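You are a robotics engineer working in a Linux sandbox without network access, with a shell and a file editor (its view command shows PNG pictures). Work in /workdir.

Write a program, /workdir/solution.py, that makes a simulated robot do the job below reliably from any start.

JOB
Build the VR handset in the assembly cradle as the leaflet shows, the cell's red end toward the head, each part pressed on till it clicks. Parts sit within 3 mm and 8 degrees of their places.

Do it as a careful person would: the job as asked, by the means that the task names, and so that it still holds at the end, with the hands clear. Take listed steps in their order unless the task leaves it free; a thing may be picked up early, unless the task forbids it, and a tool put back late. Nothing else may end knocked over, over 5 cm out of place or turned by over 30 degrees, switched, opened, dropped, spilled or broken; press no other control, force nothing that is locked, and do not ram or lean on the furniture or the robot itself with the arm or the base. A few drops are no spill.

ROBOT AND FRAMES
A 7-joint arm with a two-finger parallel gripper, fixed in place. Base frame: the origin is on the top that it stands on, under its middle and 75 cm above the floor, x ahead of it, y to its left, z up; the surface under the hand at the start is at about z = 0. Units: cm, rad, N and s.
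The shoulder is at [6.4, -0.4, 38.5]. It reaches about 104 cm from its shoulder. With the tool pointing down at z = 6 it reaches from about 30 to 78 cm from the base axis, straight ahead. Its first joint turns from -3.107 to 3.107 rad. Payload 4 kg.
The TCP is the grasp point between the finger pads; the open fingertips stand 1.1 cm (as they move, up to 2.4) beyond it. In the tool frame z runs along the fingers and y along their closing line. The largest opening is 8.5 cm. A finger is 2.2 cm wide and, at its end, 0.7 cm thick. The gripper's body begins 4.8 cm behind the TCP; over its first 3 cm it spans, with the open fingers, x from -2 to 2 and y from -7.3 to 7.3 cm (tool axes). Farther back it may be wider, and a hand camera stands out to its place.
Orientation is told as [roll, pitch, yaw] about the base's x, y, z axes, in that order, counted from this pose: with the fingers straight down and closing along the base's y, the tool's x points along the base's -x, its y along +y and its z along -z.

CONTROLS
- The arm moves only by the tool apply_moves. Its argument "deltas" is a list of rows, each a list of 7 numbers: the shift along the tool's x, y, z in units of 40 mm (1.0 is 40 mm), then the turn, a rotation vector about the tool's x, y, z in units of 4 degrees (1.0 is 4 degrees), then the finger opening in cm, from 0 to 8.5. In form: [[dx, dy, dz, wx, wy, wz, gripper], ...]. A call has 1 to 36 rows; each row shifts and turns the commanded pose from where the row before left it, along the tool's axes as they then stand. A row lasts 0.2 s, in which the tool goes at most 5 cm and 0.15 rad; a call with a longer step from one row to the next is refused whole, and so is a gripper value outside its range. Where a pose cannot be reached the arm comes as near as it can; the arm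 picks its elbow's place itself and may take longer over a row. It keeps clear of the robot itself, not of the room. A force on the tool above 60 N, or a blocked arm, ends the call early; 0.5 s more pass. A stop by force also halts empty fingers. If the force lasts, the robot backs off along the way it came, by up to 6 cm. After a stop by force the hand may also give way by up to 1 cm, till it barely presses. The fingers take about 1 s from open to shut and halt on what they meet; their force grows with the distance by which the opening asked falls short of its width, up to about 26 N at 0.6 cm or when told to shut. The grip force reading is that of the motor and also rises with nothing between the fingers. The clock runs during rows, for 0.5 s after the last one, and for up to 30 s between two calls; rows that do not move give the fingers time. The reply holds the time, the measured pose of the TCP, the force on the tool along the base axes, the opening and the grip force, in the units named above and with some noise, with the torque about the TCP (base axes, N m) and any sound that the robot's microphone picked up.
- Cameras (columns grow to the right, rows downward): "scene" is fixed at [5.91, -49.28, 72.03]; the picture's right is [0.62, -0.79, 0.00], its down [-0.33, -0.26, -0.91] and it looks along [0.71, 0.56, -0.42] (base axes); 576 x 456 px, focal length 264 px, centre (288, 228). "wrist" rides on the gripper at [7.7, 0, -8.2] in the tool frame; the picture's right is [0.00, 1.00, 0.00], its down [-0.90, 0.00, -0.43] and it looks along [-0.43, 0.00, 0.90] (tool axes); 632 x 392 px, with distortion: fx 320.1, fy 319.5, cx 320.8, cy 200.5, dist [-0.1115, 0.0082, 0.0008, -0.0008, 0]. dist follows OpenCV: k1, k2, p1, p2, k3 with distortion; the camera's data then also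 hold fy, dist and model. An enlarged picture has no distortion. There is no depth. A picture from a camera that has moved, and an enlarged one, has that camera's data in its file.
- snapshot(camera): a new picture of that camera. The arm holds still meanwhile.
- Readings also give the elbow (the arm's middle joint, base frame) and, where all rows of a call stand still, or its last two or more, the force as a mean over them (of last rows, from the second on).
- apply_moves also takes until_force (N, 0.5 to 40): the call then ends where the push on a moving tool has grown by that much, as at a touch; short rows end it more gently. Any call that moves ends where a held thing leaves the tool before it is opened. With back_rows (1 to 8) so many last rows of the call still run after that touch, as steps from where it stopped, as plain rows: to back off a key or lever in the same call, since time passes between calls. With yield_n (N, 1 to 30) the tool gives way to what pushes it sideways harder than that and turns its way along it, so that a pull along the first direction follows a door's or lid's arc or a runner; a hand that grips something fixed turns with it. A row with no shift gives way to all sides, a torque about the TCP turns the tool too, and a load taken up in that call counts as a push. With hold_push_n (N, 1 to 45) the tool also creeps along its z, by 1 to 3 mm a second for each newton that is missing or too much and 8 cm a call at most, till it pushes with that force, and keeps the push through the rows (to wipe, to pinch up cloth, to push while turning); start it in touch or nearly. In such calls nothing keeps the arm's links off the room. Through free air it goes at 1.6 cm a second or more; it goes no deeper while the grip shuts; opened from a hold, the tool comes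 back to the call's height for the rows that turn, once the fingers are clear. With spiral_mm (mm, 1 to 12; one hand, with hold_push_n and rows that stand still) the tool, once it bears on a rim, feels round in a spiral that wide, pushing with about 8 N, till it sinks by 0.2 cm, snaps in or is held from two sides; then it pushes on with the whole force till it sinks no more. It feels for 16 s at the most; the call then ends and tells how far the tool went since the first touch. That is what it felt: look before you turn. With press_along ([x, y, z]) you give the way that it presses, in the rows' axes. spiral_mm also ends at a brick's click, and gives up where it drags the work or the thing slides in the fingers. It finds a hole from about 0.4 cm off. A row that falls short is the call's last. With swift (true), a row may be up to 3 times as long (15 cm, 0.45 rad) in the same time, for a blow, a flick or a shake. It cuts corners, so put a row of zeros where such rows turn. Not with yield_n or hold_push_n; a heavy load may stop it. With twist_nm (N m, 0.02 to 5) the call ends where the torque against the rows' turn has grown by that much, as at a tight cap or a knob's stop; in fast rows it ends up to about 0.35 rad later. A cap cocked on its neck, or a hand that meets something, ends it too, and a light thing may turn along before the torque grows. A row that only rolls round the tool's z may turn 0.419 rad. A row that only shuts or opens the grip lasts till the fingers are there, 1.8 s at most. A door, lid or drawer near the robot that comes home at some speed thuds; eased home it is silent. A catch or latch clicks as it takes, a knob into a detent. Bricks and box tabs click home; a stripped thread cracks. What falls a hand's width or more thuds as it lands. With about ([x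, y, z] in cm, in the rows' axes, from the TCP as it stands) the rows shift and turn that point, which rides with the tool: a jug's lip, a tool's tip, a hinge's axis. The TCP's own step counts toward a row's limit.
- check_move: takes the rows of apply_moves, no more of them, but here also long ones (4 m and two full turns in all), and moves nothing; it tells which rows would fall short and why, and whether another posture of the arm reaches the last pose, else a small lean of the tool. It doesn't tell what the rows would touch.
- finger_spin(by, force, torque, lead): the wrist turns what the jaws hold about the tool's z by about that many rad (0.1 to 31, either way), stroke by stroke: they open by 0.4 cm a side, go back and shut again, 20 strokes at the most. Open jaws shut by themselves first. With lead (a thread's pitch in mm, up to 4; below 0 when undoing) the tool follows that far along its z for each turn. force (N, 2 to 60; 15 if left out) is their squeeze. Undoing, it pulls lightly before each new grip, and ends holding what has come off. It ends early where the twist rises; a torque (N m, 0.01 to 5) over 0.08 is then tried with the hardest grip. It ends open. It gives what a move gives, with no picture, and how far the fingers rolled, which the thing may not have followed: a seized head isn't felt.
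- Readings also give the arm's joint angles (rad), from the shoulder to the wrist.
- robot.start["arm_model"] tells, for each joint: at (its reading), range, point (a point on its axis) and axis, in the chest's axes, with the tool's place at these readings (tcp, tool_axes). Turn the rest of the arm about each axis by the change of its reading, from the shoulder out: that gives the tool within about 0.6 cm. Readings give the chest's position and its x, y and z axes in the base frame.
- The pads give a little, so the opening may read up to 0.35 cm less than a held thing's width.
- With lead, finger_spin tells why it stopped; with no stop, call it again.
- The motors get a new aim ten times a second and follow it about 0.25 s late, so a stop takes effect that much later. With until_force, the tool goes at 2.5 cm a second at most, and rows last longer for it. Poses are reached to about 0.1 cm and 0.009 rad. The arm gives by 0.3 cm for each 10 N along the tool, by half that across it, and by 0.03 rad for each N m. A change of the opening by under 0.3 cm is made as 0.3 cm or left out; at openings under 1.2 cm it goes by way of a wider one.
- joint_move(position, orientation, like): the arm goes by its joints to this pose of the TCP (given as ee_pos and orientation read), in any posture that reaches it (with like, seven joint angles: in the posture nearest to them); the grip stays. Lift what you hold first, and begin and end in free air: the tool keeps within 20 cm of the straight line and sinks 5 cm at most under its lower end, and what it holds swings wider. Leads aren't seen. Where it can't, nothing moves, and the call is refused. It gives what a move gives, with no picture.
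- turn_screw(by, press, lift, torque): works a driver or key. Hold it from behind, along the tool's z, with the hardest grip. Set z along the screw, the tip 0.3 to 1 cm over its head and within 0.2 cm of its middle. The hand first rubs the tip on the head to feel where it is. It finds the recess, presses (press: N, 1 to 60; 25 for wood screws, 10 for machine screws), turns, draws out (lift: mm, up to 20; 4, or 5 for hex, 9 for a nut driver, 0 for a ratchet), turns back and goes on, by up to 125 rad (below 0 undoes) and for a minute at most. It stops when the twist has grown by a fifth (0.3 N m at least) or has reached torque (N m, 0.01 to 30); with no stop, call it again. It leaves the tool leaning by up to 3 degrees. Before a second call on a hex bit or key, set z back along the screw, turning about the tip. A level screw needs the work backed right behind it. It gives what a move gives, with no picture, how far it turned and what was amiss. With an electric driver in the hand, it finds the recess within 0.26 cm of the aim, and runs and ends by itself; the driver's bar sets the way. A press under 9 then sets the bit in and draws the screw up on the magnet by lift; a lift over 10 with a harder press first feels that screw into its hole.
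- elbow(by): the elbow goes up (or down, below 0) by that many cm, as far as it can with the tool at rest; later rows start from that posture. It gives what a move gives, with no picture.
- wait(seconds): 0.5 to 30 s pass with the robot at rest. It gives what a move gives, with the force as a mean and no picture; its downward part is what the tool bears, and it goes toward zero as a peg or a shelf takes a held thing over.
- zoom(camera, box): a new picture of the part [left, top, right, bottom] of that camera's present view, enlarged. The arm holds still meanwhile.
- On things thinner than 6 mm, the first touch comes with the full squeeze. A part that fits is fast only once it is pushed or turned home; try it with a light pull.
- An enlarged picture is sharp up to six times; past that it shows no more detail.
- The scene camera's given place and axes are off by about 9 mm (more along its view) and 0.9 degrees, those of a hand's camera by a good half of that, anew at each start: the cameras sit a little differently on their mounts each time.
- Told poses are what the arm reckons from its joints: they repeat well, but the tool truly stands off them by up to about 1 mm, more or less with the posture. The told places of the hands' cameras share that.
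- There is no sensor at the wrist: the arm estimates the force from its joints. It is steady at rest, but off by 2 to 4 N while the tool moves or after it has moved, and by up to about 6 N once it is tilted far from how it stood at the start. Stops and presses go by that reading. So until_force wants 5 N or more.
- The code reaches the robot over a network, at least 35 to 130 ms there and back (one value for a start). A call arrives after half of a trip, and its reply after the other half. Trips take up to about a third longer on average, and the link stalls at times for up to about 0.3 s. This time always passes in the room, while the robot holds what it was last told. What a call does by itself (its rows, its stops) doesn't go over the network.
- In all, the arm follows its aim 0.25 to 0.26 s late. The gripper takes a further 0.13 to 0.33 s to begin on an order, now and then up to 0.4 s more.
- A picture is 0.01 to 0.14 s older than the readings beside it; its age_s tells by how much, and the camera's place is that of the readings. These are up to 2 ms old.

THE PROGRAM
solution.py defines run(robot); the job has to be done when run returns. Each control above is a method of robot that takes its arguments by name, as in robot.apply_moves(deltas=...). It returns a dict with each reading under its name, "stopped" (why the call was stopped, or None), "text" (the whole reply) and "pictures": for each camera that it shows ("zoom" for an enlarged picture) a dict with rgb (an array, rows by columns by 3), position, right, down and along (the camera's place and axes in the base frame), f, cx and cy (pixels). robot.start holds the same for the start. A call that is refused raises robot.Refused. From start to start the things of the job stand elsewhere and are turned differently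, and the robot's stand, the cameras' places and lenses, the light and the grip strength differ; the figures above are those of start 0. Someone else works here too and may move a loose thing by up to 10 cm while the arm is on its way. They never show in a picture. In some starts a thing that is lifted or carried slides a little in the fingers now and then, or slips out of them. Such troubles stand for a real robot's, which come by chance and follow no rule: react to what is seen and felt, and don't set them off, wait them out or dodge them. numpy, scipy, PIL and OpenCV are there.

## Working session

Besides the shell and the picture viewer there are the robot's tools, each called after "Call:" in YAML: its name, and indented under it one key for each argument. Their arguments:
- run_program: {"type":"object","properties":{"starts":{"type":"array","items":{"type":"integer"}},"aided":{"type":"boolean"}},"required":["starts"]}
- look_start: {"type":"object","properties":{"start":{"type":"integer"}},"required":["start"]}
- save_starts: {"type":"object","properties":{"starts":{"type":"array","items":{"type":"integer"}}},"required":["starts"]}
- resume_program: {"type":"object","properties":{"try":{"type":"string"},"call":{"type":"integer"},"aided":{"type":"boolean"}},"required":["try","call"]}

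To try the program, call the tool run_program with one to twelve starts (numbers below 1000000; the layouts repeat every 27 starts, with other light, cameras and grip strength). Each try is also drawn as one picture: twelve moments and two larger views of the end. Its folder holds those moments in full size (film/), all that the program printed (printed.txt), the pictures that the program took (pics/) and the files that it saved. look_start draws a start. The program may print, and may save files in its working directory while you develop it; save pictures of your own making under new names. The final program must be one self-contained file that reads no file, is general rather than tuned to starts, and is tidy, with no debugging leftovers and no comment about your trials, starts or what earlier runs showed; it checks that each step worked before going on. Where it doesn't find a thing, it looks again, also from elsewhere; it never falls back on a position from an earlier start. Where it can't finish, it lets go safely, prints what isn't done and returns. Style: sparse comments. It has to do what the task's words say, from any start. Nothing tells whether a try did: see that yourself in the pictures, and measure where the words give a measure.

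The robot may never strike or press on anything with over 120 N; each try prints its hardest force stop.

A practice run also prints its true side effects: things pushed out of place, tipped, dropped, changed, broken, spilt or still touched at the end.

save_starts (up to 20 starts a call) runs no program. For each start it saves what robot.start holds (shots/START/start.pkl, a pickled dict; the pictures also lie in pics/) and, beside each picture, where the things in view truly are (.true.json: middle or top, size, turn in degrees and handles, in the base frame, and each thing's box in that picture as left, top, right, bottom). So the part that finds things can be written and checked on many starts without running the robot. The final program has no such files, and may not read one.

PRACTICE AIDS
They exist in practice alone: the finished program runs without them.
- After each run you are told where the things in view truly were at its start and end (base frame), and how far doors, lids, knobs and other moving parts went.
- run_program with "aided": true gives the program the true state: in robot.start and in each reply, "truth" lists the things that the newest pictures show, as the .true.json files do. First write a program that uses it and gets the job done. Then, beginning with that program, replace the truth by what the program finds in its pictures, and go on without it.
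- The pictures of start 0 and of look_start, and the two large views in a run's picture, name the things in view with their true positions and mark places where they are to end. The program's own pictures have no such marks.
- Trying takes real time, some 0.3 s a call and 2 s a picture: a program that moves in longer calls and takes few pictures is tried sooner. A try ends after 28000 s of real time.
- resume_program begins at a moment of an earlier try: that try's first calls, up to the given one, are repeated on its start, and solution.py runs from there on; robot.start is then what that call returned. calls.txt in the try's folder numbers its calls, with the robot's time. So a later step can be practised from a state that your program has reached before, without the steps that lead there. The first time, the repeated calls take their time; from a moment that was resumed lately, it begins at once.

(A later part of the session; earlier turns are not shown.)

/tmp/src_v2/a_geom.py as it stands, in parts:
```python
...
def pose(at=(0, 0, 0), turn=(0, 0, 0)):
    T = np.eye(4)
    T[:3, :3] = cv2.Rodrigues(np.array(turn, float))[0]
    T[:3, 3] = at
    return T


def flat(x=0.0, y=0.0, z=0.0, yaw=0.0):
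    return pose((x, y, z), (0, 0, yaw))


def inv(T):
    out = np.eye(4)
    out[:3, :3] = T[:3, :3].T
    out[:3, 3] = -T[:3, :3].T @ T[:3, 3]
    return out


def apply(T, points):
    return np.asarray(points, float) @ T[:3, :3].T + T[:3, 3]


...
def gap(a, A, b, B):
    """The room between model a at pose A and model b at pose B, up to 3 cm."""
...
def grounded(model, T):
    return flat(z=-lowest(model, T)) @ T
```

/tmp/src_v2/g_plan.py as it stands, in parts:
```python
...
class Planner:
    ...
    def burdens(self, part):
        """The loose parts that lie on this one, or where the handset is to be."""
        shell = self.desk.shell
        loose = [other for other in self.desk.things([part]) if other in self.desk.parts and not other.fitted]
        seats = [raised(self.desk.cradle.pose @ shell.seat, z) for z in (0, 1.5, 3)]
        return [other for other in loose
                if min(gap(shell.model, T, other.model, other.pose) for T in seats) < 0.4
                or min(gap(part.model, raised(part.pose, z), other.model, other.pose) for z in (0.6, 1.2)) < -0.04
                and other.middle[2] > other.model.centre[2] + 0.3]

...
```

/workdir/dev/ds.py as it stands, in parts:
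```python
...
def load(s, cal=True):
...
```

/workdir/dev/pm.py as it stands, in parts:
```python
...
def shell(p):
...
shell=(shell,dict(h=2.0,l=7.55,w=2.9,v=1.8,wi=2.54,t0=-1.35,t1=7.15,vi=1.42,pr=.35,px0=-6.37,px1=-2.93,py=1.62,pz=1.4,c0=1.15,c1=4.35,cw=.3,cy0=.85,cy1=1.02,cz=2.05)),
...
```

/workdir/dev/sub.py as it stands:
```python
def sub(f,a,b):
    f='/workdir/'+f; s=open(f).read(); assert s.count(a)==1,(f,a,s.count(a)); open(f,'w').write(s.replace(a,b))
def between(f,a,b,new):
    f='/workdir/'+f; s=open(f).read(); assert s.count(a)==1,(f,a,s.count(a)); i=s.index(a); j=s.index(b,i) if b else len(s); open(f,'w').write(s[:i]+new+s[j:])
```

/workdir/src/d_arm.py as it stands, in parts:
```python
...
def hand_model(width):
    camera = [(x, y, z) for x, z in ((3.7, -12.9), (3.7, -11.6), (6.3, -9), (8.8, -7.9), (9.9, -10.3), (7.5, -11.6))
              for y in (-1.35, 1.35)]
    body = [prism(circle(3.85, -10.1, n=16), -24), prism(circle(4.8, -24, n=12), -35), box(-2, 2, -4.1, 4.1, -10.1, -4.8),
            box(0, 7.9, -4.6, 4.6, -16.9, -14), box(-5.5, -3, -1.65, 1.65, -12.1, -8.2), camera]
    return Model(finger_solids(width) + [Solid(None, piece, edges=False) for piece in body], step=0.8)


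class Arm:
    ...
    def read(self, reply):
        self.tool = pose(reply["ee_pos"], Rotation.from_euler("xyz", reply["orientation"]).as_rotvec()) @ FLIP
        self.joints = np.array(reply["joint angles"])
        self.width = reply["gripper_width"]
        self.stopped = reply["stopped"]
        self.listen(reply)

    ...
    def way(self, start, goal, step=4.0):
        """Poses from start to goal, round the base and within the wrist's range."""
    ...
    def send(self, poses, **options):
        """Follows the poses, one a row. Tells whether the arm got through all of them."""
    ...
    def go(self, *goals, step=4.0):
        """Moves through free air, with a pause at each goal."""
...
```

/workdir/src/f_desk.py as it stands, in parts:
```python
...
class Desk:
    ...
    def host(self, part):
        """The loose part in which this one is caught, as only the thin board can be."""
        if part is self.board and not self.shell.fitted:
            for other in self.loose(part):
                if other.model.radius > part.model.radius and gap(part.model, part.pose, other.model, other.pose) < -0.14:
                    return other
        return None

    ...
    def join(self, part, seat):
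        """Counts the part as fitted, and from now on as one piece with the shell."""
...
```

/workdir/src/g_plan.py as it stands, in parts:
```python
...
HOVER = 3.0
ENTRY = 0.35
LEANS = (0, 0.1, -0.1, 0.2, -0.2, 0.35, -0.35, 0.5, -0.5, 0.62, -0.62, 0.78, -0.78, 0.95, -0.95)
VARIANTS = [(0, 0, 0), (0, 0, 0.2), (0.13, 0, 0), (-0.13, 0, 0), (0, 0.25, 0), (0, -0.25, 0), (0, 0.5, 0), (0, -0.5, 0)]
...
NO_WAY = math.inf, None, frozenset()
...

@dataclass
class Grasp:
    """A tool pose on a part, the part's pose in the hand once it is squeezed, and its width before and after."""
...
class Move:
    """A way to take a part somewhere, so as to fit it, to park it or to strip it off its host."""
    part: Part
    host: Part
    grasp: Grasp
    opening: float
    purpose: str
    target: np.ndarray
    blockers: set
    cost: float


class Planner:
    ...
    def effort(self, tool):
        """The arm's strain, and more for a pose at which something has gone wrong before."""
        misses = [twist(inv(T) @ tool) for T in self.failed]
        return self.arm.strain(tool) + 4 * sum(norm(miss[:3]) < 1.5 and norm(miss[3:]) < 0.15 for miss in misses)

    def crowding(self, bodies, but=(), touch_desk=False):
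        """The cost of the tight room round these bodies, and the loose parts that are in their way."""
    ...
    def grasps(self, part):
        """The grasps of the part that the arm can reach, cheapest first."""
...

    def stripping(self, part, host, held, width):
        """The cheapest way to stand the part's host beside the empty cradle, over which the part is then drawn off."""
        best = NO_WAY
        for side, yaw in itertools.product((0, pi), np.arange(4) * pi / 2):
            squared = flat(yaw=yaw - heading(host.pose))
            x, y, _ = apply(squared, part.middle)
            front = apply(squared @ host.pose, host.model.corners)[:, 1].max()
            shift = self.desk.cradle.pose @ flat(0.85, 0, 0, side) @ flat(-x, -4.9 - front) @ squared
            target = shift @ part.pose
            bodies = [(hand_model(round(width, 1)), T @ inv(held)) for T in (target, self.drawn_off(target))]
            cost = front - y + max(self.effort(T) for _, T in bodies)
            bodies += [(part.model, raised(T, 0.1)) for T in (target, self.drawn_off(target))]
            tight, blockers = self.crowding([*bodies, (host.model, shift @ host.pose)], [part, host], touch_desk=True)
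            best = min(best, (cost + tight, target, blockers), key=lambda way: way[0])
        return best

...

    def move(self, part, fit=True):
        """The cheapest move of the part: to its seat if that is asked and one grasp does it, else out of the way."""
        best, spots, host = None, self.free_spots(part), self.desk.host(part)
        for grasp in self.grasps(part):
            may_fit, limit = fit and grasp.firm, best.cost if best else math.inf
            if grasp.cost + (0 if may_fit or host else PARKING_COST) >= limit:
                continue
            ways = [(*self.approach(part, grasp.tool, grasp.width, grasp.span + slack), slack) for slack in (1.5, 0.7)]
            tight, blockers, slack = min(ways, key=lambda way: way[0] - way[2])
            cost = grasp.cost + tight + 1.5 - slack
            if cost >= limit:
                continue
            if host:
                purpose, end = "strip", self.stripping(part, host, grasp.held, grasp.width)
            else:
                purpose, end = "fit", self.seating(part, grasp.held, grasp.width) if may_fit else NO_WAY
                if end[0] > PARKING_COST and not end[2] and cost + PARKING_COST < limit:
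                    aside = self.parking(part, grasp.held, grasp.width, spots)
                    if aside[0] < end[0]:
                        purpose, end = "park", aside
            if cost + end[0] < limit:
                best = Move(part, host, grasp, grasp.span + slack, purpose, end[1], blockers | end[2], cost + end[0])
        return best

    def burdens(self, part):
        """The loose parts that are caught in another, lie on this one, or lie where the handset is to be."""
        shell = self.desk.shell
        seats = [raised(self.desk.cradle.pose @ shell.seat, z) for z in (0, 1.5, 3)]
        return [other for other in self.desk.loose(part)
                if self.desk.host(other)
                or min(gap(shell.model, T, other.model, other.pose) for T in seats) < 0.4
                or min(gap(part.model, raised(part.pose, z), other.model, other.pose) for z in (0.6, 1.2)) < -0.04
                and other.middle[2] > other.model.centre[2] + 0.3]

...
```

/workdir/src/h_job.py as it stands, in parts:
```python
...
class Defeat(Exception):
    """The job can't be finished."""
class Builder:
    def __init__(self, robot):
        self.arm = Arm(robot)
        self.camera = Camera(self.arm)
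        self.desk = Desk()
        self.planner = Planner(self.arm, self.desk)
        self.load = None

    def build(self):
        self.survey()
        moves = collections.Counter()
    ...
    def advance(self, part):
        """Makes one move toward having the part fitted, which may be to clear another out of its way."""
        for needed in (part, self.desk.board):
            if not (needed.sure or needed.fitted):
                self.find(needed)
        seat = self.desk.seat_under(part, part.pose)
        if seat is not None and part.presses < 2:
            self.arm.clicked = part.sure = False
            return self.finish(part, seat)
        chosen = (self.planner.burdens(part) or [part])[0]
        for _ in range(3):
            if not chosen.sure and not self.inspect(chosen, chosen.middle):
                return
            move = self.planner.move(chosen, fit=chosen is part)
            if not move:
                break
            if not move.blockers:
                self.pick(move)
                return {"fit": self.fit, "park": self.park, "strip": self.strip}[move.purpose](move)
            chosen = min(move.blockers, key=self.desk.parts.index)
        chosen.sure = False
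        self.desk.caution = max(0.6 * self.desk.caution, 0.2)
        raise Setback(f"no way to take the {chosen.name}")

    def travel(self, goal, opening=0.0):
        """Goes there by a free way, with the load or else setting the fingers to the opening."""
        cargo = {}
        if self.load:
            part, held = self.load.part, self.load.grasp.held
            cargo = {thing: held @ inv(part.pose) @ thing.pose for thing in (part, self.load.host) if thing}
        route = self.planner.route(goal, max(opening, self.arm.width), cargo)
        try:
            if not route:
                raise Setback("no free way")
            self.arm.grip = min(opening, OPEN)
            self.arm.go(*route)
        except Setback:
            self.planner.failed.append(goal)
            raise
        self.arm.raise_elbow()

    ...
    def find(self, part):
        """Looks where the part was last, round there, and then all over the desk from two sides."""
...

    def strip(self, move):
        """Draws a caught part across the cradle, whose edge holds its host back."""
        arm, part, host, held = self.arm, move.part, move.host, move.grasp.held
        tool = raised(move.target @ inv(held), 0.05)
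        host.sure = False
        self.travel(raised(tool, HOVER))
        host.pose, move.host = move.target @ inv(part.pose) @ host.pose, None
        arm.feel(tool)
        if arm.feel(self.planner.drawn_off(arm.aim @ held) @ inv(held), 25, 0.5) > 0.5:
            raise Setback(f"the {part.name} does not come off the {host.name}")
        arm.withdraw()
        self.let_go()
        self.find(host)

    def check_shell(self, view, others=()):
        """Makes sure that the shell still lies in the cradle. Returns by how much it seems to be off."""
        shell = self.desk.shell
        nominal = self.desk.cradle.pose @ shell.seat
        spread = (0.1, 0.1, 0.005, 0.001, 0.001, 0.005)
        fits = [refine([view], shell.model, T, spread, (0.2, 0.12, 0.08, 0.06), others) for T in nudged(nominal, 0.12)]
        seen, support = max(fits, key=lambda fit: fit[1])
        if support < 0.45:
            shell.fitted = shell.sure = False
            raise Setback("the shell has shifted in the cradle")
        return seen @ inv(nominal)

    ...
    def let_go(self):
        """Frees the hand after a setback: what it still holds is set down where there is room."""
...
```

```bash
cd /workdir && cat dev/z_debug.py dev/x6_common.py dev/x18.py dev/x19.py dev/sub.py
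```

```text
# ---- development only
import pickle, sys, time as _time
np.set_printoptions(suppress=True, precision=2, linewidth=200)
_LOG = []; _B = []
def _wrap(cls, name, after):
    f = getattr(cls, name) if cls else globals()[name]
    def g(*a, **k):
        r = f(*a, **k); 
        try: after(r, sys._getframe(1).f_code.co_name, *a)
        except Exception as e: _p("DEBUG ERROR", name, repr(e))
        return r
    setattr(cls, name, g) if cls else globals().__setitem__(name, g)
def _p(*a): print(f"  {getattr(_B[0].arm, 't', 0):.0f}", *a, file=_F, flush=True)
def _T(T): return "None" if T is None else f"{T[:3,3]} y{math.degrees(heading(T)):.1f} t{math.degrees(tilt(T)):.1f}"
def _name(m): return next((t.name for t in (_B[0].desk.cradle, _B[0].desk.rest, *_B[0].desk.fixtures, *_B[0].desk.parts) if t.model is m), "assembly")
def _read(r, c, arm, reply): arm.t = reply["time"]; arm.reply = reply
def _shoot(v, c, cam, *a):
    v.n = len(_LOG); v.fits = []
    _LOG.append(dict(tag=c, jpg=cv2.imencode(".jpg", np.uint8(v.rgb), [1, 96])[1], f=v.told_f, cx=v.middle[0] + .5, cy=v.middle[1] + .5, tool=v.tool, width=cam.arm.width, fits=v.fits, t=cam.arm.t))
def _fit(r, c, views, model, starts, *a, **k):
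    if c in ("settle", "rocked", "triangulate") or c == "recognise" and (sys._getframe(3).f_code.co_name == "sightings" or r[0] < 0.15): return
    for v in views: v.fits.append((_name(model), *r))
    _p(c, f"#{views[-1].n}", _name(model), f"{r[0]:.2f}", _T(r[1]), *(["d", twist(inv(starts[0]) @ r[1]) * [1, 1, 1, 57, 57, 57]] if c in ("aim_grasp", "seat_fits", "park") else []))
def _held(r, c, view, model, held, width):
    name = _B[0].load.part.name; view.fits.append((name, r[0], view.tool @ r[1])); _LOG[view.n]["held"] = held
    P = flat(z=fingertip(width) - 0.4); _p("in_hand", f"#{view.n}", name, f"{r[0]:.2f}", "slip", twist(inv(P) @ r[1] @ inv(held) @ P) * [1, 1, 1, 57, 57, 57])
_S = []
def _ref(r, c, views, *a, **k):
    if "check_shell" in (c, sys._getframe(3).f_code.co_name):
        _S.append(r)
        if len(_S) == 5:
            T, s = max(_S, key=lambda f: f[1]); _S.clear(); d = _B[0].desk
            _p("shell", f"#{views[0].n} {s:.2f}", twist(inv(d.cradle.pose @ d.shell.seat) @ T) * [1, 1, 1, 57, 57, 57])
_wrap(None, "held_fit", _held); _wrap(None, "refine", _ref)
_wrap(Arm, "spiral", lambda r, c, arm, *a: _p("SPIRAL", _F_(arm), repr(arm.reply["text"][:260])))
_wrap(Arm, "take_posture", lambda r, c, arm, *a: _p("POSTURE", c, arm.joints, _F_(arm)))
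def _F_(arm): return f"z{arm.tool[2,3]:.2f} F{arm.reply['wrist_force']} w{arm.width} g{arm.reply['gripper_force']} {'CLICK' if arm.clicked else ''}"
_wrap(Arm, "read", _read); _wrap(Camera, "shoot", _shoot); _wrap(None, "best_fit", _fit)
_wrap(Arm, "feel", lambda r, c, arm, *a: _p(c, f"feel left {r:.2f}", _F_(arm)))
_wrap(Arm, "send", lambda r, c, arm, *a, **k: (c in ("press", "set_grip") or arm.reply.get("heard") or "out of reach" in arm.reply["text"] or arm.stopped and c != "feel") and _p(c, _F_(arm), arm.reply.get("heard") or "", arm.stopped or "", "OUTOFREACH" * ("out of reach" in arm.reply["text"])))
_wrap(Builder, "travel", lambda r, c, b, *a: _p(c, "at", b.arm.polar(b.arm.tool), "j", b.arm.joints))
_wrap(Desk, "sightings", lambda r, c, d, g, t, s: _p("sight", t.name, [f"{x:.2f} {T[:2,3]}" for x, T in r[:3]]))
_wrap(Planner, "move", lambda m, c, *a, **k: _p("MOVE", m and f"{m.part.name} {m.purpose} cost {m.cost:.1f} open {m.opening:.1f} blockers {[b.name for b in m.blockers]} held {twist(FLIP @ m.grasp.held)}"))
_wrap(Camera, "calibrate", lambda r, c, cam, *a: _p("cal", _T(r), twist(inv(cam.told) @ cam.mount) * [1, 1, 1, 57, 57, 57], round(cam.zoom, 4)))
def _tri(r, c, d, views, part, starts):
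    for v in views: v.fits.append((part.name, *r))
    _p("triangulate", f"#{views[-1].n}", part.name, f"{r[0]:.2f}", _T(r[1]))
_wrap(Desk, "triangulate", _tri)
_init = Builder.__init__
def _i(self, robot): _B.append(self); _init(self, robot)
Builder.__init__ = _i
_run = run; _print = print
def print(*a, **k):
    _print(*a, **k)
    if "file" not in k: _p("***", *a)
def run(robot):
    global _F
    _F = open("trace.txt", "w")
    try: _run(robot)
    finally:
        c = _B[0].camera
        pickle.dump((_LOG, c.told, c.mount, c.zoom, c.desk, _B[0].desk.cradle.pose), open("dbg.pkl", "wb")); _print("cpu", round(_time.process_time()))

np.set_printoptions(suppress=True, precision=2, linewidth=200)
class X:
    def __init__(self, robot):
        self.robot = robot
        if "arm_model" not in robot.start:
            robot.start["arm_model"] = {"point": [[6, 0, -20], [6, 0, 0]]}
        self.arm = Arm(robot); self.arm.grip = 0 if robot.start["gripper_force"] > 5 else self.arm.width
        self.scene = robot.snapshot(camera="scene")["pictures"]["scene"]; self.ims = []
    def show(self, tag, pic=True):
        arm, s = self.arm, self.scene
        r = self.robot.wait(seconds=0.5); arm.read(r); T = {}
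        if pic:
            p = np.array([s["right"], s["down"], s["along"]]) @ (apply(arm.tool, (0, 0, 3)) - s["position"]); u = p[:2] / p[2] * s["f"] + (s["cx"], s["cy"])
            a = self.robot.zoom(camera="scene", box=[int(v) for v in (u[0] - 32, u[1] - 24, u[0] + 32, u[1] + 24)])
            b = self.robot.zoom(camera="wrist", box=[120, 130, 520, 392])
            im = np.vstack([cv2.resize(np.uint8(q["pictures"]["zoom"]["rgb"]), (360, 250)) for q in (a, b)])[:, :, ::-1].copy()
            cv2.putText(im, tag, (3, 14), 0, .5, (0, 255, 255), 1); self.ims.append(im)
            ims = self.ims + [im * 0] * (-len(self.ims) % 4)
            cv2.imwrite("m.png", np.vstack([np.hstack(ims[i:i + 4]) for i in range(0, len(ims), 4)]))
            T = {t["name"]: t for q in (a, b) for t in q.get("truth") or []}
        print(tag, "z%.2f" % arm.tool[2, 3], "F", r["wrist_force"], "M", r["torque"], "w", arm.width, *[f"{n[:4]} {T[n]['centre']} y{T[n]['yaw']} t{T[n]['tilt']}" for n in ("circuit board", "face plate") if n in T])
        return T
def about(point, turn): return pose(point, turn) @ pose(-np.array(point))
def carry(x):
    arm = x.arm; at = (56, -3) if arm.tool[1, 3] > 0 else (36, -33)
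    goal = flat(*at, 0, 1.0 if at[1] > -10 else 0.5) @ flat(*-arm.aim[:2, 3]) @ arm.aim
    arm.go(raised(arm.aim, 5), raised(goal, 5), goal, step=2)
    T = x.show("start"); b, p = np.array(T["circuit board"]["centre"]), np.array(T["face plate"]["centre"])
    d = unit((p - b) * (1, 1, 0))
    return b, p, d, np.cross((0, 0, 1), d), T
def run(robot):
    x = X(robot); arm = x.arm
    at = (52, -2) if arm.tool[1, 3] > 0 else (36, -33)
    goal = flat(*at, 0, 1.6 if at[1] > -10 else 0.5) @ flat(*-arm.aim[:2, 3]) @ arm.aim
    arm.go(raised(arm.aim, 5), raised(goal, 5)); x.show("start")
    home = arm.aim; board = home @ FLIP @ pose((0.9, 0, -3.23), (-0.16, 0, -3.14))
    for a in (180, 180, 225, 270, 315, 0, 0, 90):
        d = board[:3, :3] @ (math.cos(math.radians(a)), math.sin(math.radians(a)), 0)
        T = about(board[:3, 3], 0.7 * unit(np.cross((0, 0, 1), d))) @ home
        arm.send(arm.way(arm.aim, T))
        arm.send([T @ flat(yaw=s * 0.2) for s in (1, 1, -1, -1) * 16] + [T])
        arm.send(arm.way(arm.aim, home)); x.show(f"level {a}")
def run(robot):
    x = X(robot); arm = x.arm
    T = arm.aim; x.show("start")
    for k in range(10):
        ok = arm.send([T @ flat(yaw=s * 0.2) for s in (1, 1, -1, -1) * 2] + [T]); x.show(f"{k} {ok}")
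        if not ok:
            for _ in range(3): x.show("after")
            break
def sub(f,a,b):
    f='/workdir/'+f; s=open(f).read(); assert s.count(a)==1,(f,a,s.count(a)); open(f,'w').write(s.replace(a,b))
def between(f,a,b,new):
    f='/workdir/'+f; s=open(f).read(); assert s.count(a)==1,(f,a,s.count(a)); i=s.index(a); j=s.index(b,i) if b else len(s); open(f,'w').write(s[:i]+new+s[j:])
```

```bash
cd /workdir && cp -r src dev/src_ctx6 && cat > /tmp/e.py <<'EOF'
exec(open('/workdir/dev/sub.py').read())
g='src/g_plan.py'; h='src/h_job.py'; f='src/f_desk.py'
sub(g,'''    """A way to take a part somewhere, so as to fit it, to park it or to strip it off its host."""
    part: Part
    host: Part
''','''    """A way to take a part, and what hangs on it, somewhere: to fit it, to park it or to shake it free."""
    part: Part
    cargo: dict
''')
between(g,'    def stripping(self','    def move(self','''    def shaking(self, cargo, held, width, spots):
        """The cheapest place over which a caught part can be tipped."""
        best = NO_WAY
        for (rank, spot), yaw in itertools.product(enumerate(spots), np.arange(8) * pi / 4):
            target = flat(*spot[:2], SHAKING_HEIGHT, yaw)
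            tools = [T @ inv(held) for T in (target, *tipped(target, cargo))]
            cost = rank + max(self.effort(tool) for tool in tools)
            if cost < best[0]:
                tight, blockers = self.crowding([(hand_model(round(width, 1)), tool) for tool in tools], cargo)
                best = min(best, (cost + tight, target, blockers), key=lambda way: way[0])
        return best

''')
sub(g,'''@dataclass
class Grasp:''','''def tipped(T, cargo):
    """The pose of a caught part, tipped in a few ways that have its host hang downhill."""
    x, y, _ = sum(apply(place, thing.model.centre) for thing, place in cargo.items())
    bearings = math.atan2(y, x) + np.array([-0.8, 0, 0.8])
    return [T @ pose(turn=apply(flat(yaw=bearing), (0, 0.7, 0))) for bearing in bearings]


@dataclass
class Grasp:''')
sub(g,'ENTRY = 0.35\n','SHAKING_HEIGHT = 6.0\nENTRY = 0.35\n')
sub(g,'''        for grasp in self.grasps(part):
            may_fit''','''        cargo = {thing: inv(part.pose) @ thing.pose for thing in (part, host) if thing}
        for grasp in self.grasps(part):
            may_fit''')
sub(g,'"strip", self.stripping(part, host, grasp.held, grasp.width)','"shake", self.shaking(cargo, grasp.held, grasp.width, spots)')
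sub(g,'Move(part, host, grasp','Move(part, cargo, grasp')
sub(g,'''"""The loose parts that are caught in another, lie on this one, or lie where the handset is to be."""''','''"""The loose parts that lie on this one, or where the handset is to be."""''')
sub(g,'''                if self.desk.host(other)
                or min(gap(shell''','''                if min(gap(shell''')
sub(f,'if part is self.board and not self.shell.fitted:','if part is self.board:')
sub(h,'''        for needed in (part, self.desk.board):
            if not (needed.sure or needed.fitted):
                self.find(needed)
''','''        if not part.sure:
            self.find(part)
''')
sub(h,'"strip": self.strip','"shake": self.shake')
sub(h,'''        cargo = {}
        if self.load:
            part, held = self.load.part, self.load.grasp.held
            cargo = {thing: held @ inv(part.pose) @ thing.pose for thing in (part, self.load.host) if thing}
''','''        cargo = {thing: self.load.grasp.held @ T for thing, T in self.load.cargo.items()} if self.load else {}
''')
between(h,'    def strip(self','    def check_shell','''    def shake(self, move):
        """Tips and jiggles a caught part low over the desk, so that its host slides off, and sets it down elsewhere."""
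        arm, (part, host), held = self.arm, move.cargo, move.grasp.held
        host.sure = False
        self.shakes += 1
        self.travel(move.target @ inv(held))
        host.pose = grounded(host.model, move.target @ move.cargo[host])
        for T in tipped(move.target, move.cargo) * 2:
            tool = T @ inv(held)
            arm.go(tool)
            arm.send([tool @ flat(yaw=yaw) for yaw in (0.07, -0.07) * 4 + (0,) * 15])
            arm.go(move.target @ inv(held))
        self.let_go()
        self.find(host)

''')
sub(h,'''        self.load = None

    def build''','''        self.load = None
        self.shakes = 0

    def build''')
sub(h,'''            if not move.blockers:
                self.pick''','''            if move.purpose == "shake" and self.shakes == 3:
                raise Defeat(" and ".join(f"the {thing.name}" for thing in move.cargo) + " are stuck together")
            if not move.blockers:
                self.pick''')
EOF
python3 /tmp/e.py && dev/build.sh src/*.py dev/z_debug.py
```

```text
(no output)
```

Call:
run_program:
  starts: [68,41,14,79,52,58,65,20,21]

```text
start 68: the program ran to its end; ended at 565 s after 308 calls; force stops 0; side effects: none; picture: runs/061_start68/film.png
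truly, at the start (base frame, cm): lower shell middle [48.9, -46.3, 1.0], turned 155.0 degrees; circuit board middle [18.8, -21.2, 2.1], turned -117.0 degrees; stick module middle [37.1, -20.7, 1.2], turned 135.0 degrees; face plate middle [17.6, -18.2, 0.9], turned -11.0 degrees; battery cell middle [36.0, -12.2, 1.0], turned 158.0 degrees; battery cover middle [57.9, -33.9, 0.8], turned 126.0 degrees; leaflet middle [64.9, -18.0, 14.2], turned -51.0 degrees; parts rest middle [23.3, -7.1, 0.8], turned -45.0 degrees
truly, at the end (base frame, cm): lower shell middle [45.1, -18.8, 1.6], turned -45.0 degrees; circuit board middle [41.8, -15.6, 2.5], turned -45.0 degrees; square key middle [43.3, -15.6, 3.4], turned -45.0 degrees; square key middle [41.9, -17.0, 3.4], turned -45.0 degrees; face plate middle [41.8, -15.6, 2.8], turned -45.0 degrees; thumb cap middle [41.1, -14.8, 4.6], turned 108.0 degrees; battery cover middle [47.2, -20.9, 2.7], turned -45.0 degrees; leaflet middle [64.9, -18.0, 14.2], turned -51.0 degrees; parts rest middle [23.3, -7.1, 0.8], turned -45.0 degrees; blue binder middle [74.2, -48.1, 9.2], turned -45.0 degrees
lower shell: fitted
circuit board: fitted
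stick module: fitted
first key: fitted
second key: fitted
face plate: the arm fell short of a pose
face plate: the shell has shifted in the cradle
lower shell: fitted
face plate: fitted
thumb cap: fitted
cell: fitted
battery cover: the battery cover is not where it was
battery cover: fitted
The handset is built.
cpu 62

start 41: the program ran to its end; ended at 410 s after 241 calls; force stops 0; side effects: none; picture: runs/061_start41/film.png
truly, at the start (base frame, cm): lower shell middle [48.9, -46.3, 1.0], turned 155.0 degrees; circuit board middle [18.8, -21.2, 2.1], turned -117.0 degrees; stick module middle [37.1, -20.7, 1.2], turned 135.0 degrees; square key middle [29.0, 12.2, 1.0], turned 100.0 degrees; square key middle [30.4, -1.9, 1.0], turned -104.0 degrees; face plate middle [17.6, -18.2, 0.9], turned -11.0 degrees; thumb cap middle [32.5, -6.5, 0.8], turned 153.0 degrees; battery cell middle [36.0, -12.2, 1.0], turned 158.0 degrees; battery cover middle [57.9, -33.9, 0.8], turned 126.0 degrees; parts rest middle [23.3, -7.1, 0.8], turned -45.0 degrees
truly, at the end (base frame, cm): lower shell middle [45.0, -18.7, 1.6], turned -45.0 degrees; circuit board middle [41.7, -15.5, 2.5], turned -45.0 degrees; stick module middle [41.0, -14.8, 3.2], turned 45.0 degrees; square key middle [43.2, -15.5, 3.4], turned -45.0 degrees; square key middle [41.8, -16.9, 3.4], turned -45.0 degrees; face plate middle [41.7, -15.5, 2.8], turned -45.0 degrees; thumb cap middle [41.0, -14.8, 4.6], turned 108.0 degrees; battery cover middle [47.1, -20.8, 2.7], turned -45.0 degrees; leaflet middle [64.9, -18.0, 14.2], turned -51.0 degrees; parts rest middle [23.3, -7.1, 0.8], turned -45.0 degrees; blue binder middle [74.2, -48.1, 9.2], turned -45.0 degrees
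lower shell: fitted
circuit board: fitted
stick module: fitted
first key: fitted
second key: fitted
face plate: fitted
thumb cap: fitted
cell: fitted
battery cover: fitted
The handset is built.
cpu 32

start 14: the program ran to its end; ended at 439 s after 250 calls; force stops 0; side effects: none; picture: runs/061_start14/film.png
truly, at the start (base frame, cm): lower shell middle [48.9, -46.3, 1.0], turned 155.0 degrees; circuit board middle [18.8, -21.2, 2.1], turned -117.0 degrees; stick module middle [37.1, -20.7, 1.2], turned 135.0 degrees; square key middle [29.0, 12.2, 1.0], turned 100.0 degrees; square key middle [30.4, -1.9, 1.0], turned -104.0 degrees; face plate middle [17.6, -18.2, 0.9], turned -11.0 degrees; thumb cap middle [32.5, -6.5, 0.8], turned 153.0 degrees; battery cell middle [36.0, -12.2, 1.0], turned 158.0 degrees; battery cover middle [57.9, -33.9, 0.8], turned 126.0 degrees; leaflet middle [64.9, -18.0, 14.2], turned -51.0 degrees; blue binder middle [74.2, -48.1, 9.2], turned -45.0 degrees
truly, at the end (base frame, cm): lower shell middle [45.0, -18.8, 1.6], turned -45.0 degrees; circuit board middle [41.7, -15.5, 2.5], turned -45.0 degrees; stick module middle [41.0, -14.8, 3.2], turned 45.0 degrees; square key middle [43.2, -15.6, 3.4], turned -45.0 degrees; square key middle [41.7, -17.0, 3.4], turned -45.0 degrees; face plate middle [41.7, -15.5, 2.8], turned -45.0 degrees; thumb cap middle [41.0, -14.8, 4.6], turned 108.0 degrees; battery cover middle [47.0, -20.9, 2.7], turned -45.0 degrees; leaflet middle [64.9, -18.0, 14.2], turned -51.0 degrees; parts rest middle [23.3, -7.1, 0.8], turned -45.0 degrees; blue binder middle [74.2, -48.1, 9.2], turned -45.0 degrees
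lower shell: fitted
circuit board: fitted
stick module: fitted
first key: fitted
second key: fitted
face plate: fitted
thumb cap: fitted
cell: fitted
battery cover: fitted
The handset is built.
cpu 34

start 79: the program ran to its end; ended at 215 s after 122 calls; force stops 0; side effects: none; picture: runs/061_start79/film.png
truly, at the start (base frame, cm): lower shell middle [59.9, 26.6, 1.0], turned 104.0 degrees; circuit board middle [34.0, 17.5, 2.1], turned -95.0 degrees; stick module middle [41.8, 22.5, 1.2], turned 97.0 degrees; face plate middle [32.5, 17.1, 0.9], turned 159.0 degrees; thumb cap middle [52.1, 18.2, 0.8], turned -3.0 degrees; battery cell middle [30.0, 4.2, 0.7], turned 112.0 degrees; battery cover middle [47.1, 6.3, 0.8], turned 45.0 degrees
truly, at the end (base frame, cm): lower shell middle [40.2, 28.5, 1.6], turned 0.0 degrees; circuit board middle [46.1, 20.2, 3.7], turned 158.0 degrees; square key middle [16.6, 32.1, 1.0], turned 12.0 degrees; face plate middle [44.8, 19.8, 1.3], turned 67.0 degrees; battery cell middle [30.0, 4.2, 0.7], turned 112.0 degrees; battery cover middle [47.1, 6.3, 0.8], turned 45.0 degrees; parts rest middle [16.5, 21.5, 0.8], turned 0.0 degrees; leaflet middle [45.3, 45.5, 14.2], turned 2.0 degrees; label printer plug middle [-0.5, 61.5, 3.2], turned 180.0 degrees
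lower shell: fitted
circuit board: stopped in row 1: the held thing left the tool; the commanded pose is now the measured one
Stopped, as the circuit board is nowhere to be seen. Not fitted: circuit board, stick module, first key, second key, face plate, thumb cap, cell, battery cover.
cpu 24

start 52: the program ran to its end; ended at 210 s after 120 calls; force stops 0; side effects: none; picture: runs/061_start52/film.png
truly, at the start (base frame, cm): lower shell middle [59.9, 26.6, 1.0], turned 104.0 degrees; circuit board middle [34.0, 17.5, 2.1], turned -95.0 degrees; stick module middle [41.8, 22.5, 1.2], turned 97.0 degrees; square key middle [16.6, 32.1, 1.0], turned 12.0 degrees; square key middle [35.5, 36.4, 1.0], turned 147.0 degrees; face plate middle [32.5, 17.1, 0.9], turned 159.0 degrees; battery cell middle [30.0, 4.2, 0.7], turned 112.0 degrees; battery cover middle [47.1, 6.3, 0.8], turned 45.0 degrees; leaflet middle [45.3, 45.5, 14.2], turned 2.0 degrees; ballpoint pen middle [18.7, 74.1, 6.4], turned -180.0 degrees; label printer plug middle [-0.5, 61.5, 3.2], turned 180.0 degrees; ballpoint pen middle [18.7, 76.5, 6.4], turned 180.0 degrees; pen pot middle [19.5, 75.0, 4.9], turned 180.0 degrees; parts rest middle [16.5, 21.5, 0.8], turned 0.0 degrees; charging tray plug middle [-11.5, 61.5, 3.2], turned 180.0 degrees; printer lid middle [6.5, 84.9, 8.3], turned to -0.0 degrees (shut 0.0, open 105.0)
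truly, at the end (base frame, cm): lower shell middle [40.2, 28.4, 1.6], turned 0.0 degrees; circuit board middle [49.9, 11.3, 2.5], turned -108.0 degrees; square key middle [16.6, 32.1, 1.0], turned 12.0 degrees; face plate middle [49.8, 14.1, 2.9], turned -18.0 degrees; battery cell middle [30.0, 4.2, 0.7], turned 112.0 degrees; battery cover middle [47.4, 5.9, 0.8], turned 39.0 degrees; parts rest middle [16.5, 21.5, 0.8], turned 0.0 degrees; leaflet middle [45.3, 45.5, 14.2], turned 2.0 degrees; label printer plug middle [-0.5, 61.5, 3.2], turned 180.0 degrees
truly, parts that move: printer lid turns from 0 (shut) to 105 (open) degrees: -0 at the start, -0 to -0 on the way, -0 at the end
lower shell: fitted
circuit board: stopped in row 7: the held thing left the tool; the commanded pose is now the measured one
Stopped, as the circuit board is nowhere to be seen. Not fitted: circuit board, stick module, first key, second key, face plate, thumb cap, cell, battery cover.
cpu 24

start 58: the program ran to its end; ended at 608 s after 373 calls; force stops 0; side effects: none; picture: runs/061_start58/film.png
truly, at the start (base frame, cm): lower shell middle [54.8, 3.3, 1.0], turned -54.0 degrees; circuit board middle [19.9, 30.8, 1.6], turned 149.0 degrees; stick module middle [36.2, 31.6, 1.2], turned 103.0 degrees; square key middle [4.4, 22.1, 1.0], turned 70.0 degrees; square key middle [28.4, 32.0, 1.0], turned -85.0 degrees; face plate middle [25.8, 14.4, 0.9], turned -113.0 degrees; battery cell middle [37.4, 13.8, 0.7], turned -36.0 degrees; battery cover middle [58.4, 25.7, 0.8], turned -161.0 degrees; blue binder middle [76.5, 23.5, 9.2], turned 0.0 degrees; leaflet middle [52.7, 41.0, 14.2], turned -2.0 degrees; green binder middle [80.9, 23.5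, 9.2], turned 0.0 degrees; orange binder middle [85.3, 23.5, 9.2], turned 0.0 degrees; red binder middle [89.7, 23.5, 9.2], turned 0.0 degrees
truly, at the end (base frame, cm): lower shell middle [35.1, 23.5, 1.6], turned 0.0 degrees; stick module middle [29.4, 23.5, 3.2], turned -180.0 degrees; square key middle [31.5, 24.5, 3.4], turned -90.0 degrees; face plate middle [30.4, 23.5, 2.8], turned 0.0 degrees; thumb cap middle [22.5, 35.7, 0.9], turned -34.0 degrees; battery cover middle [57.2, 15.5, 0.8], turned -45.0 degrees; parts rest middle [11.5, 16.5, 0.8], turned 0.0 degrees; leaflet middle [52.7, 41.0, 14.2], turned -2.0 degrees
lower shell: fitted
circuit board: fitted
stick module: fitted
first key: fitted
second key: the second key is not where it was
second key: fitted
face plate: fitted
thumb cap: stopped in row 5: the held thing left the tool; the commanded pose is now the measured one
thumb cap: no way to take the thumb cap
thumb cap: no way to take the thumb cap
thumb cap: no way to take the thumb cap
thumb cap: no way to take the thumb cap
thumb cap: no way to take the thumb cap
thumb cap: no way to take the thumb cap
thumb cap: no way to take the thumb cap
thumb cap: no way to take the thumb cap
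thumb cap: no way to take the thumb cap
thumb cap: no way to take the thumb cap
thumb cap: no way to take the thumb cap
thumb cap: no way to take the thumb cap
thumb cap: no way to take the thumb cap
thumb cap: no way to take the thumb cap
thumb cap: no way to take the thumb cap
thumb cap: no way to take the thumb cap
thumb cap: no way to take the thumb cap
thumb cap: no way to take the thumb cap
thumb cap: no way to take the thumb cap
Stopped, as the thumb cap would not go in. Not fitted: thumb cap, cell, battery cover.
cpu 133

start 65: the program ran to its end; ended at 183 s after 102 calls; force stops 15, the hardest at 69 N; side effects: none; picture: runs/061_start65/film.png
truly, at the start (base frame, cm): lower shell middle [35.9, -39.1, 1.0], turned 10.0 degrees; circuit board middle [35.1, 6.9, 0.7], turned -157.0 degrees; stick module middle [53.8, -15.1, 1.2], turned -151.0 degrees; square key middle [40.8, 3.3, 1.0], turned -54.0 degrees; square key middle [45.9, -8.3, 1.0], turned 162.0 degrees; face plate middle [30.0, -14.4, 1.0], turned 56.0 degrees; thumb cap middle [20.9, -18.4, 0.8], turned 126.0 degrees; battery cell middle [31.9, -24.5, 0.7], turned 43.0 degrees; battery cover middle [56.5, -30.6, 0.8], turned -143.0 degrees
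truly, at the end (base frame, cm): lower shell middle [41.4, -15.3, 1.6], turned -45.0 degrees; circuit board middle [35.1, 6.9, 0.7], turned -157.0 degrees; square key middle [40.8, 3.3, 1.0], turned -54.0 degrees; face plate middle [30.0, -14.4, 1.0], turned 56.0 degrees; thumb cap middle [20.9, -18.4, 0.8], turned 126.0 degrees; battery cell middle [31.9, -24.5, 0.7], turned 43.0 degrees; parts rest middle [19.8, -3.5, 0.8], turned -45.0 degrees; label printer plug middle [36.1, 36.8, 3.2], turned 135.0 degrees; leaflet middle [63.9, -11.9, 14.2], turned -44.0 degrees; ballpoint pen middle [58.5, 32.2, 6.4], turned 135.0 degrees; pen pot middle [59.8, 32.2, 4.9], turned 135.0 degrees; ballpoint pen middle [60.3, 33.8, 6.4], turned 135.0 degrees; label printer cord middle [43.8, 42.5, 1.6]
er the stop); the commanded pose is now the measured one
circuit board: stopped in row 7: the force on the tool passed its limit at 66 N (the readings are from after the stop); the commanded pose is now the measured one
circuit board: stopped in row 2: the force on the tool passed its limit at 60 N (the readings are from after the stop); the commanded pose is now the measured one
circuit board: stopped in row 4: the force on the tool passed its limit at 60 N (the readings are from after the stop); the commanded pose is now the measured one
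circuit board: stopped in row 7: the force on the tool passed its limit at 60 N (the readings are from after the stop); the commanded pose is now the measured one
circuit board: stopped in row 6: the force on the tool passed its limit at 60 N (the readings are from after the stop); the commanded pose is now the measured one
circuit board: the arm fell short of a pose
circuit board: stopped in row 2: the force on the tool passed its limit at 60 N (the readings are from after the stop); the commanded pose is now the measured one
circuit board: the fingers met something on the way to the circuit board
circuit board: stopped in row 7: the force on the tool passed its limit at 60 N (the readings are from after the stop); the commanded pose is now the measured one
circuit board: stopped in row 7: the force on the tool passed its limit at 60 N (the readings are from after the stop); the commanded pose is now the measured one
circuit board: stopped in row 8: the force on the tool passed its limit at 67 N (the readings are from after the stop); the commanded pose is now the measured one
circuit board: stopped in row 5: the force on the tool passed its limit at 69 N (the readings are from after the stop); the commanded pose is now the measured one
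circuit board: stopped in row 3: the force on the tool passed its limit at 60 N (the readings are from after the stop); the commanded pose is now the measured one
circuit board: stopped in row 14: the force on the tool passed its limit at 60 N (the readings are from after the stop); the commanded pose is now the measured one
circuit board: the arm fell short of a pose
circuit board: stopped in row 4: the force on the tool passed its limit at 60 N (the readings are from after the stop); the commanded pose is now the measured one
Stopped, as the circuit board would not go in. Not fitted: circuit board, stick module, first key, second key, face plate, thumb cap, cell, battery cover.
cpu 35

start 20: the program ran to its end; ended at 285 s after 195 calls; force stops 0; side effects: none; picture: runs/061_start20/film.png
truly, at the start (base frame, cm): lower shell middle [65.0, 33.4, 1.0], turned 6.0 degrees; circuit board middle [34.0, 35.6, 0.7], turned -114.0 degrees; stick module middle [50.1, 18.8, 1.2], turned 9.0 degrees; square key middle [28.5, 38.5, 1.0], turned 9.0 degrees; square key middle [34.8, 13.0, 1.0], turned 116.0 degrees; face plate middle [48.1, 9.7, 0.9], turned -138.0 degrees; thumb cap middle [66.1, 23.3, 0.8], turned 39.0 degrees; battery cell middle [31.9, 31.5, 0.7], turned -36.0 degrees; battery cover middle [63.3, 10.2, 0.8], turned 142.0 degrees; leaflet middle [61.7, 45.9, 14.2], turned 1.0 degrees; parts rest middle [21.5, 26.4, 0.8], turned 37.0 degrees
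truly, at the end (base frame, cm): lower shell middle [45.1, 28.4, 1.6], turned 0.0 degrees; circuit board middle [40.4, 28.4, 2.5], turned 0.0 degrees; stick module middle [39.4, 28.4, 3.2], turned 0.0 degrees; square key middle [41.5, 29.4, 3.4], turned -90.0 degrees; square key middle [41.5, 27.4, 3.4], turned -180.0 degrees; face plate middle [40.4, 28.4, 2.8], turned 0.0 degrees; thumb cap middle [39.4, 28.4, 4.6], turned 43.0 degrees; battery cover middle [48.0, 28.4, 2.7], turned 0.0 degrees; leaflet middle [61.7, 45.9, 14.2], turned 1.0 degrees; parts rest middle [21.5, 26.4, 0.8], turned 37.0 degrees; blue binder middle [86.5, 28.5, 9.2], turned 0.0 degrees
lower shell: fitted
circuit board: fitted
stick module: fitted
first key: fitted
second key: fitted
face plate: fitted
thumb cap: fitted
cell: fitted
battery cover: fitted
The handset is built.
cpu 23

start 21: the program ran to its end; ended at 274 s after 190 calls; force stops 0; side effects: none; picture: runs/061_start21/film.png
truly, at the start (base frame, cm): lower shell middle [69.6, 14.9, 1.0], turned 6.0 degrees; circuit board middle [53.8, 8.0, 0.7], turned 152.0 degrees; stick module middle [17.3, 20.5, 1.2], turned 2.0 degrees; square key middle [23.2, 31.8, 1.0], turned -150.0 degrees; square key middle [42.7, 4.4, 1.0], turned -29.0 degrees; face plate middle [45.8, 11.1, 0.9], turned 10.0 degrees; thumb cap middle [43.8, 29.1, 0.8], turned -20.0 degrees; battery cell middle [35.6, 4.1, 0.7], turned -37.0 degrees; battery cover middle [72.5, 28.2, 0.8], turned -72.0 degrees
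truly, at the end (base frame, cm): lower shell middle [50.1, 23.4, 1.6], turned 0.0 degrees; circuit board middle [45.4, 23.4, 2.5], turned 0.0 degrees; stick module middle [44.4, 23.4, 3.2], turned 0.0 degrees; square key middle [46.5, 22.4, 3.4], turned -180.0 degrees; square key middle [46.5, 24.4, 3.4], turned 0.0 degrees; face plate middle [45.4, 23.4, 2.8], turned 0.0 degrees; thumb cap middle [44.4, 23.4, 4.6], turned -110.0 degrees; battery cover middle [53.0, 23.4, 2.7], turned 0.0 degrees; leaflet middle [67.0, 40.8, 14.2], turned 0.0 degrees; parts rest middle [26.5, 16.5, 0.8], turned 0.0 degrees; blue binder middle [91.5, 23.5, 9.2], turned 0.0 degrees
lower shell: fitted
circuit board: fitted
stick module: fitted
first key: fitted
second key: fitted
face plate: fitted
thumb cap: fitted
cell: fitted
battery cover: fitted
The handset is built.
cpu 20
```

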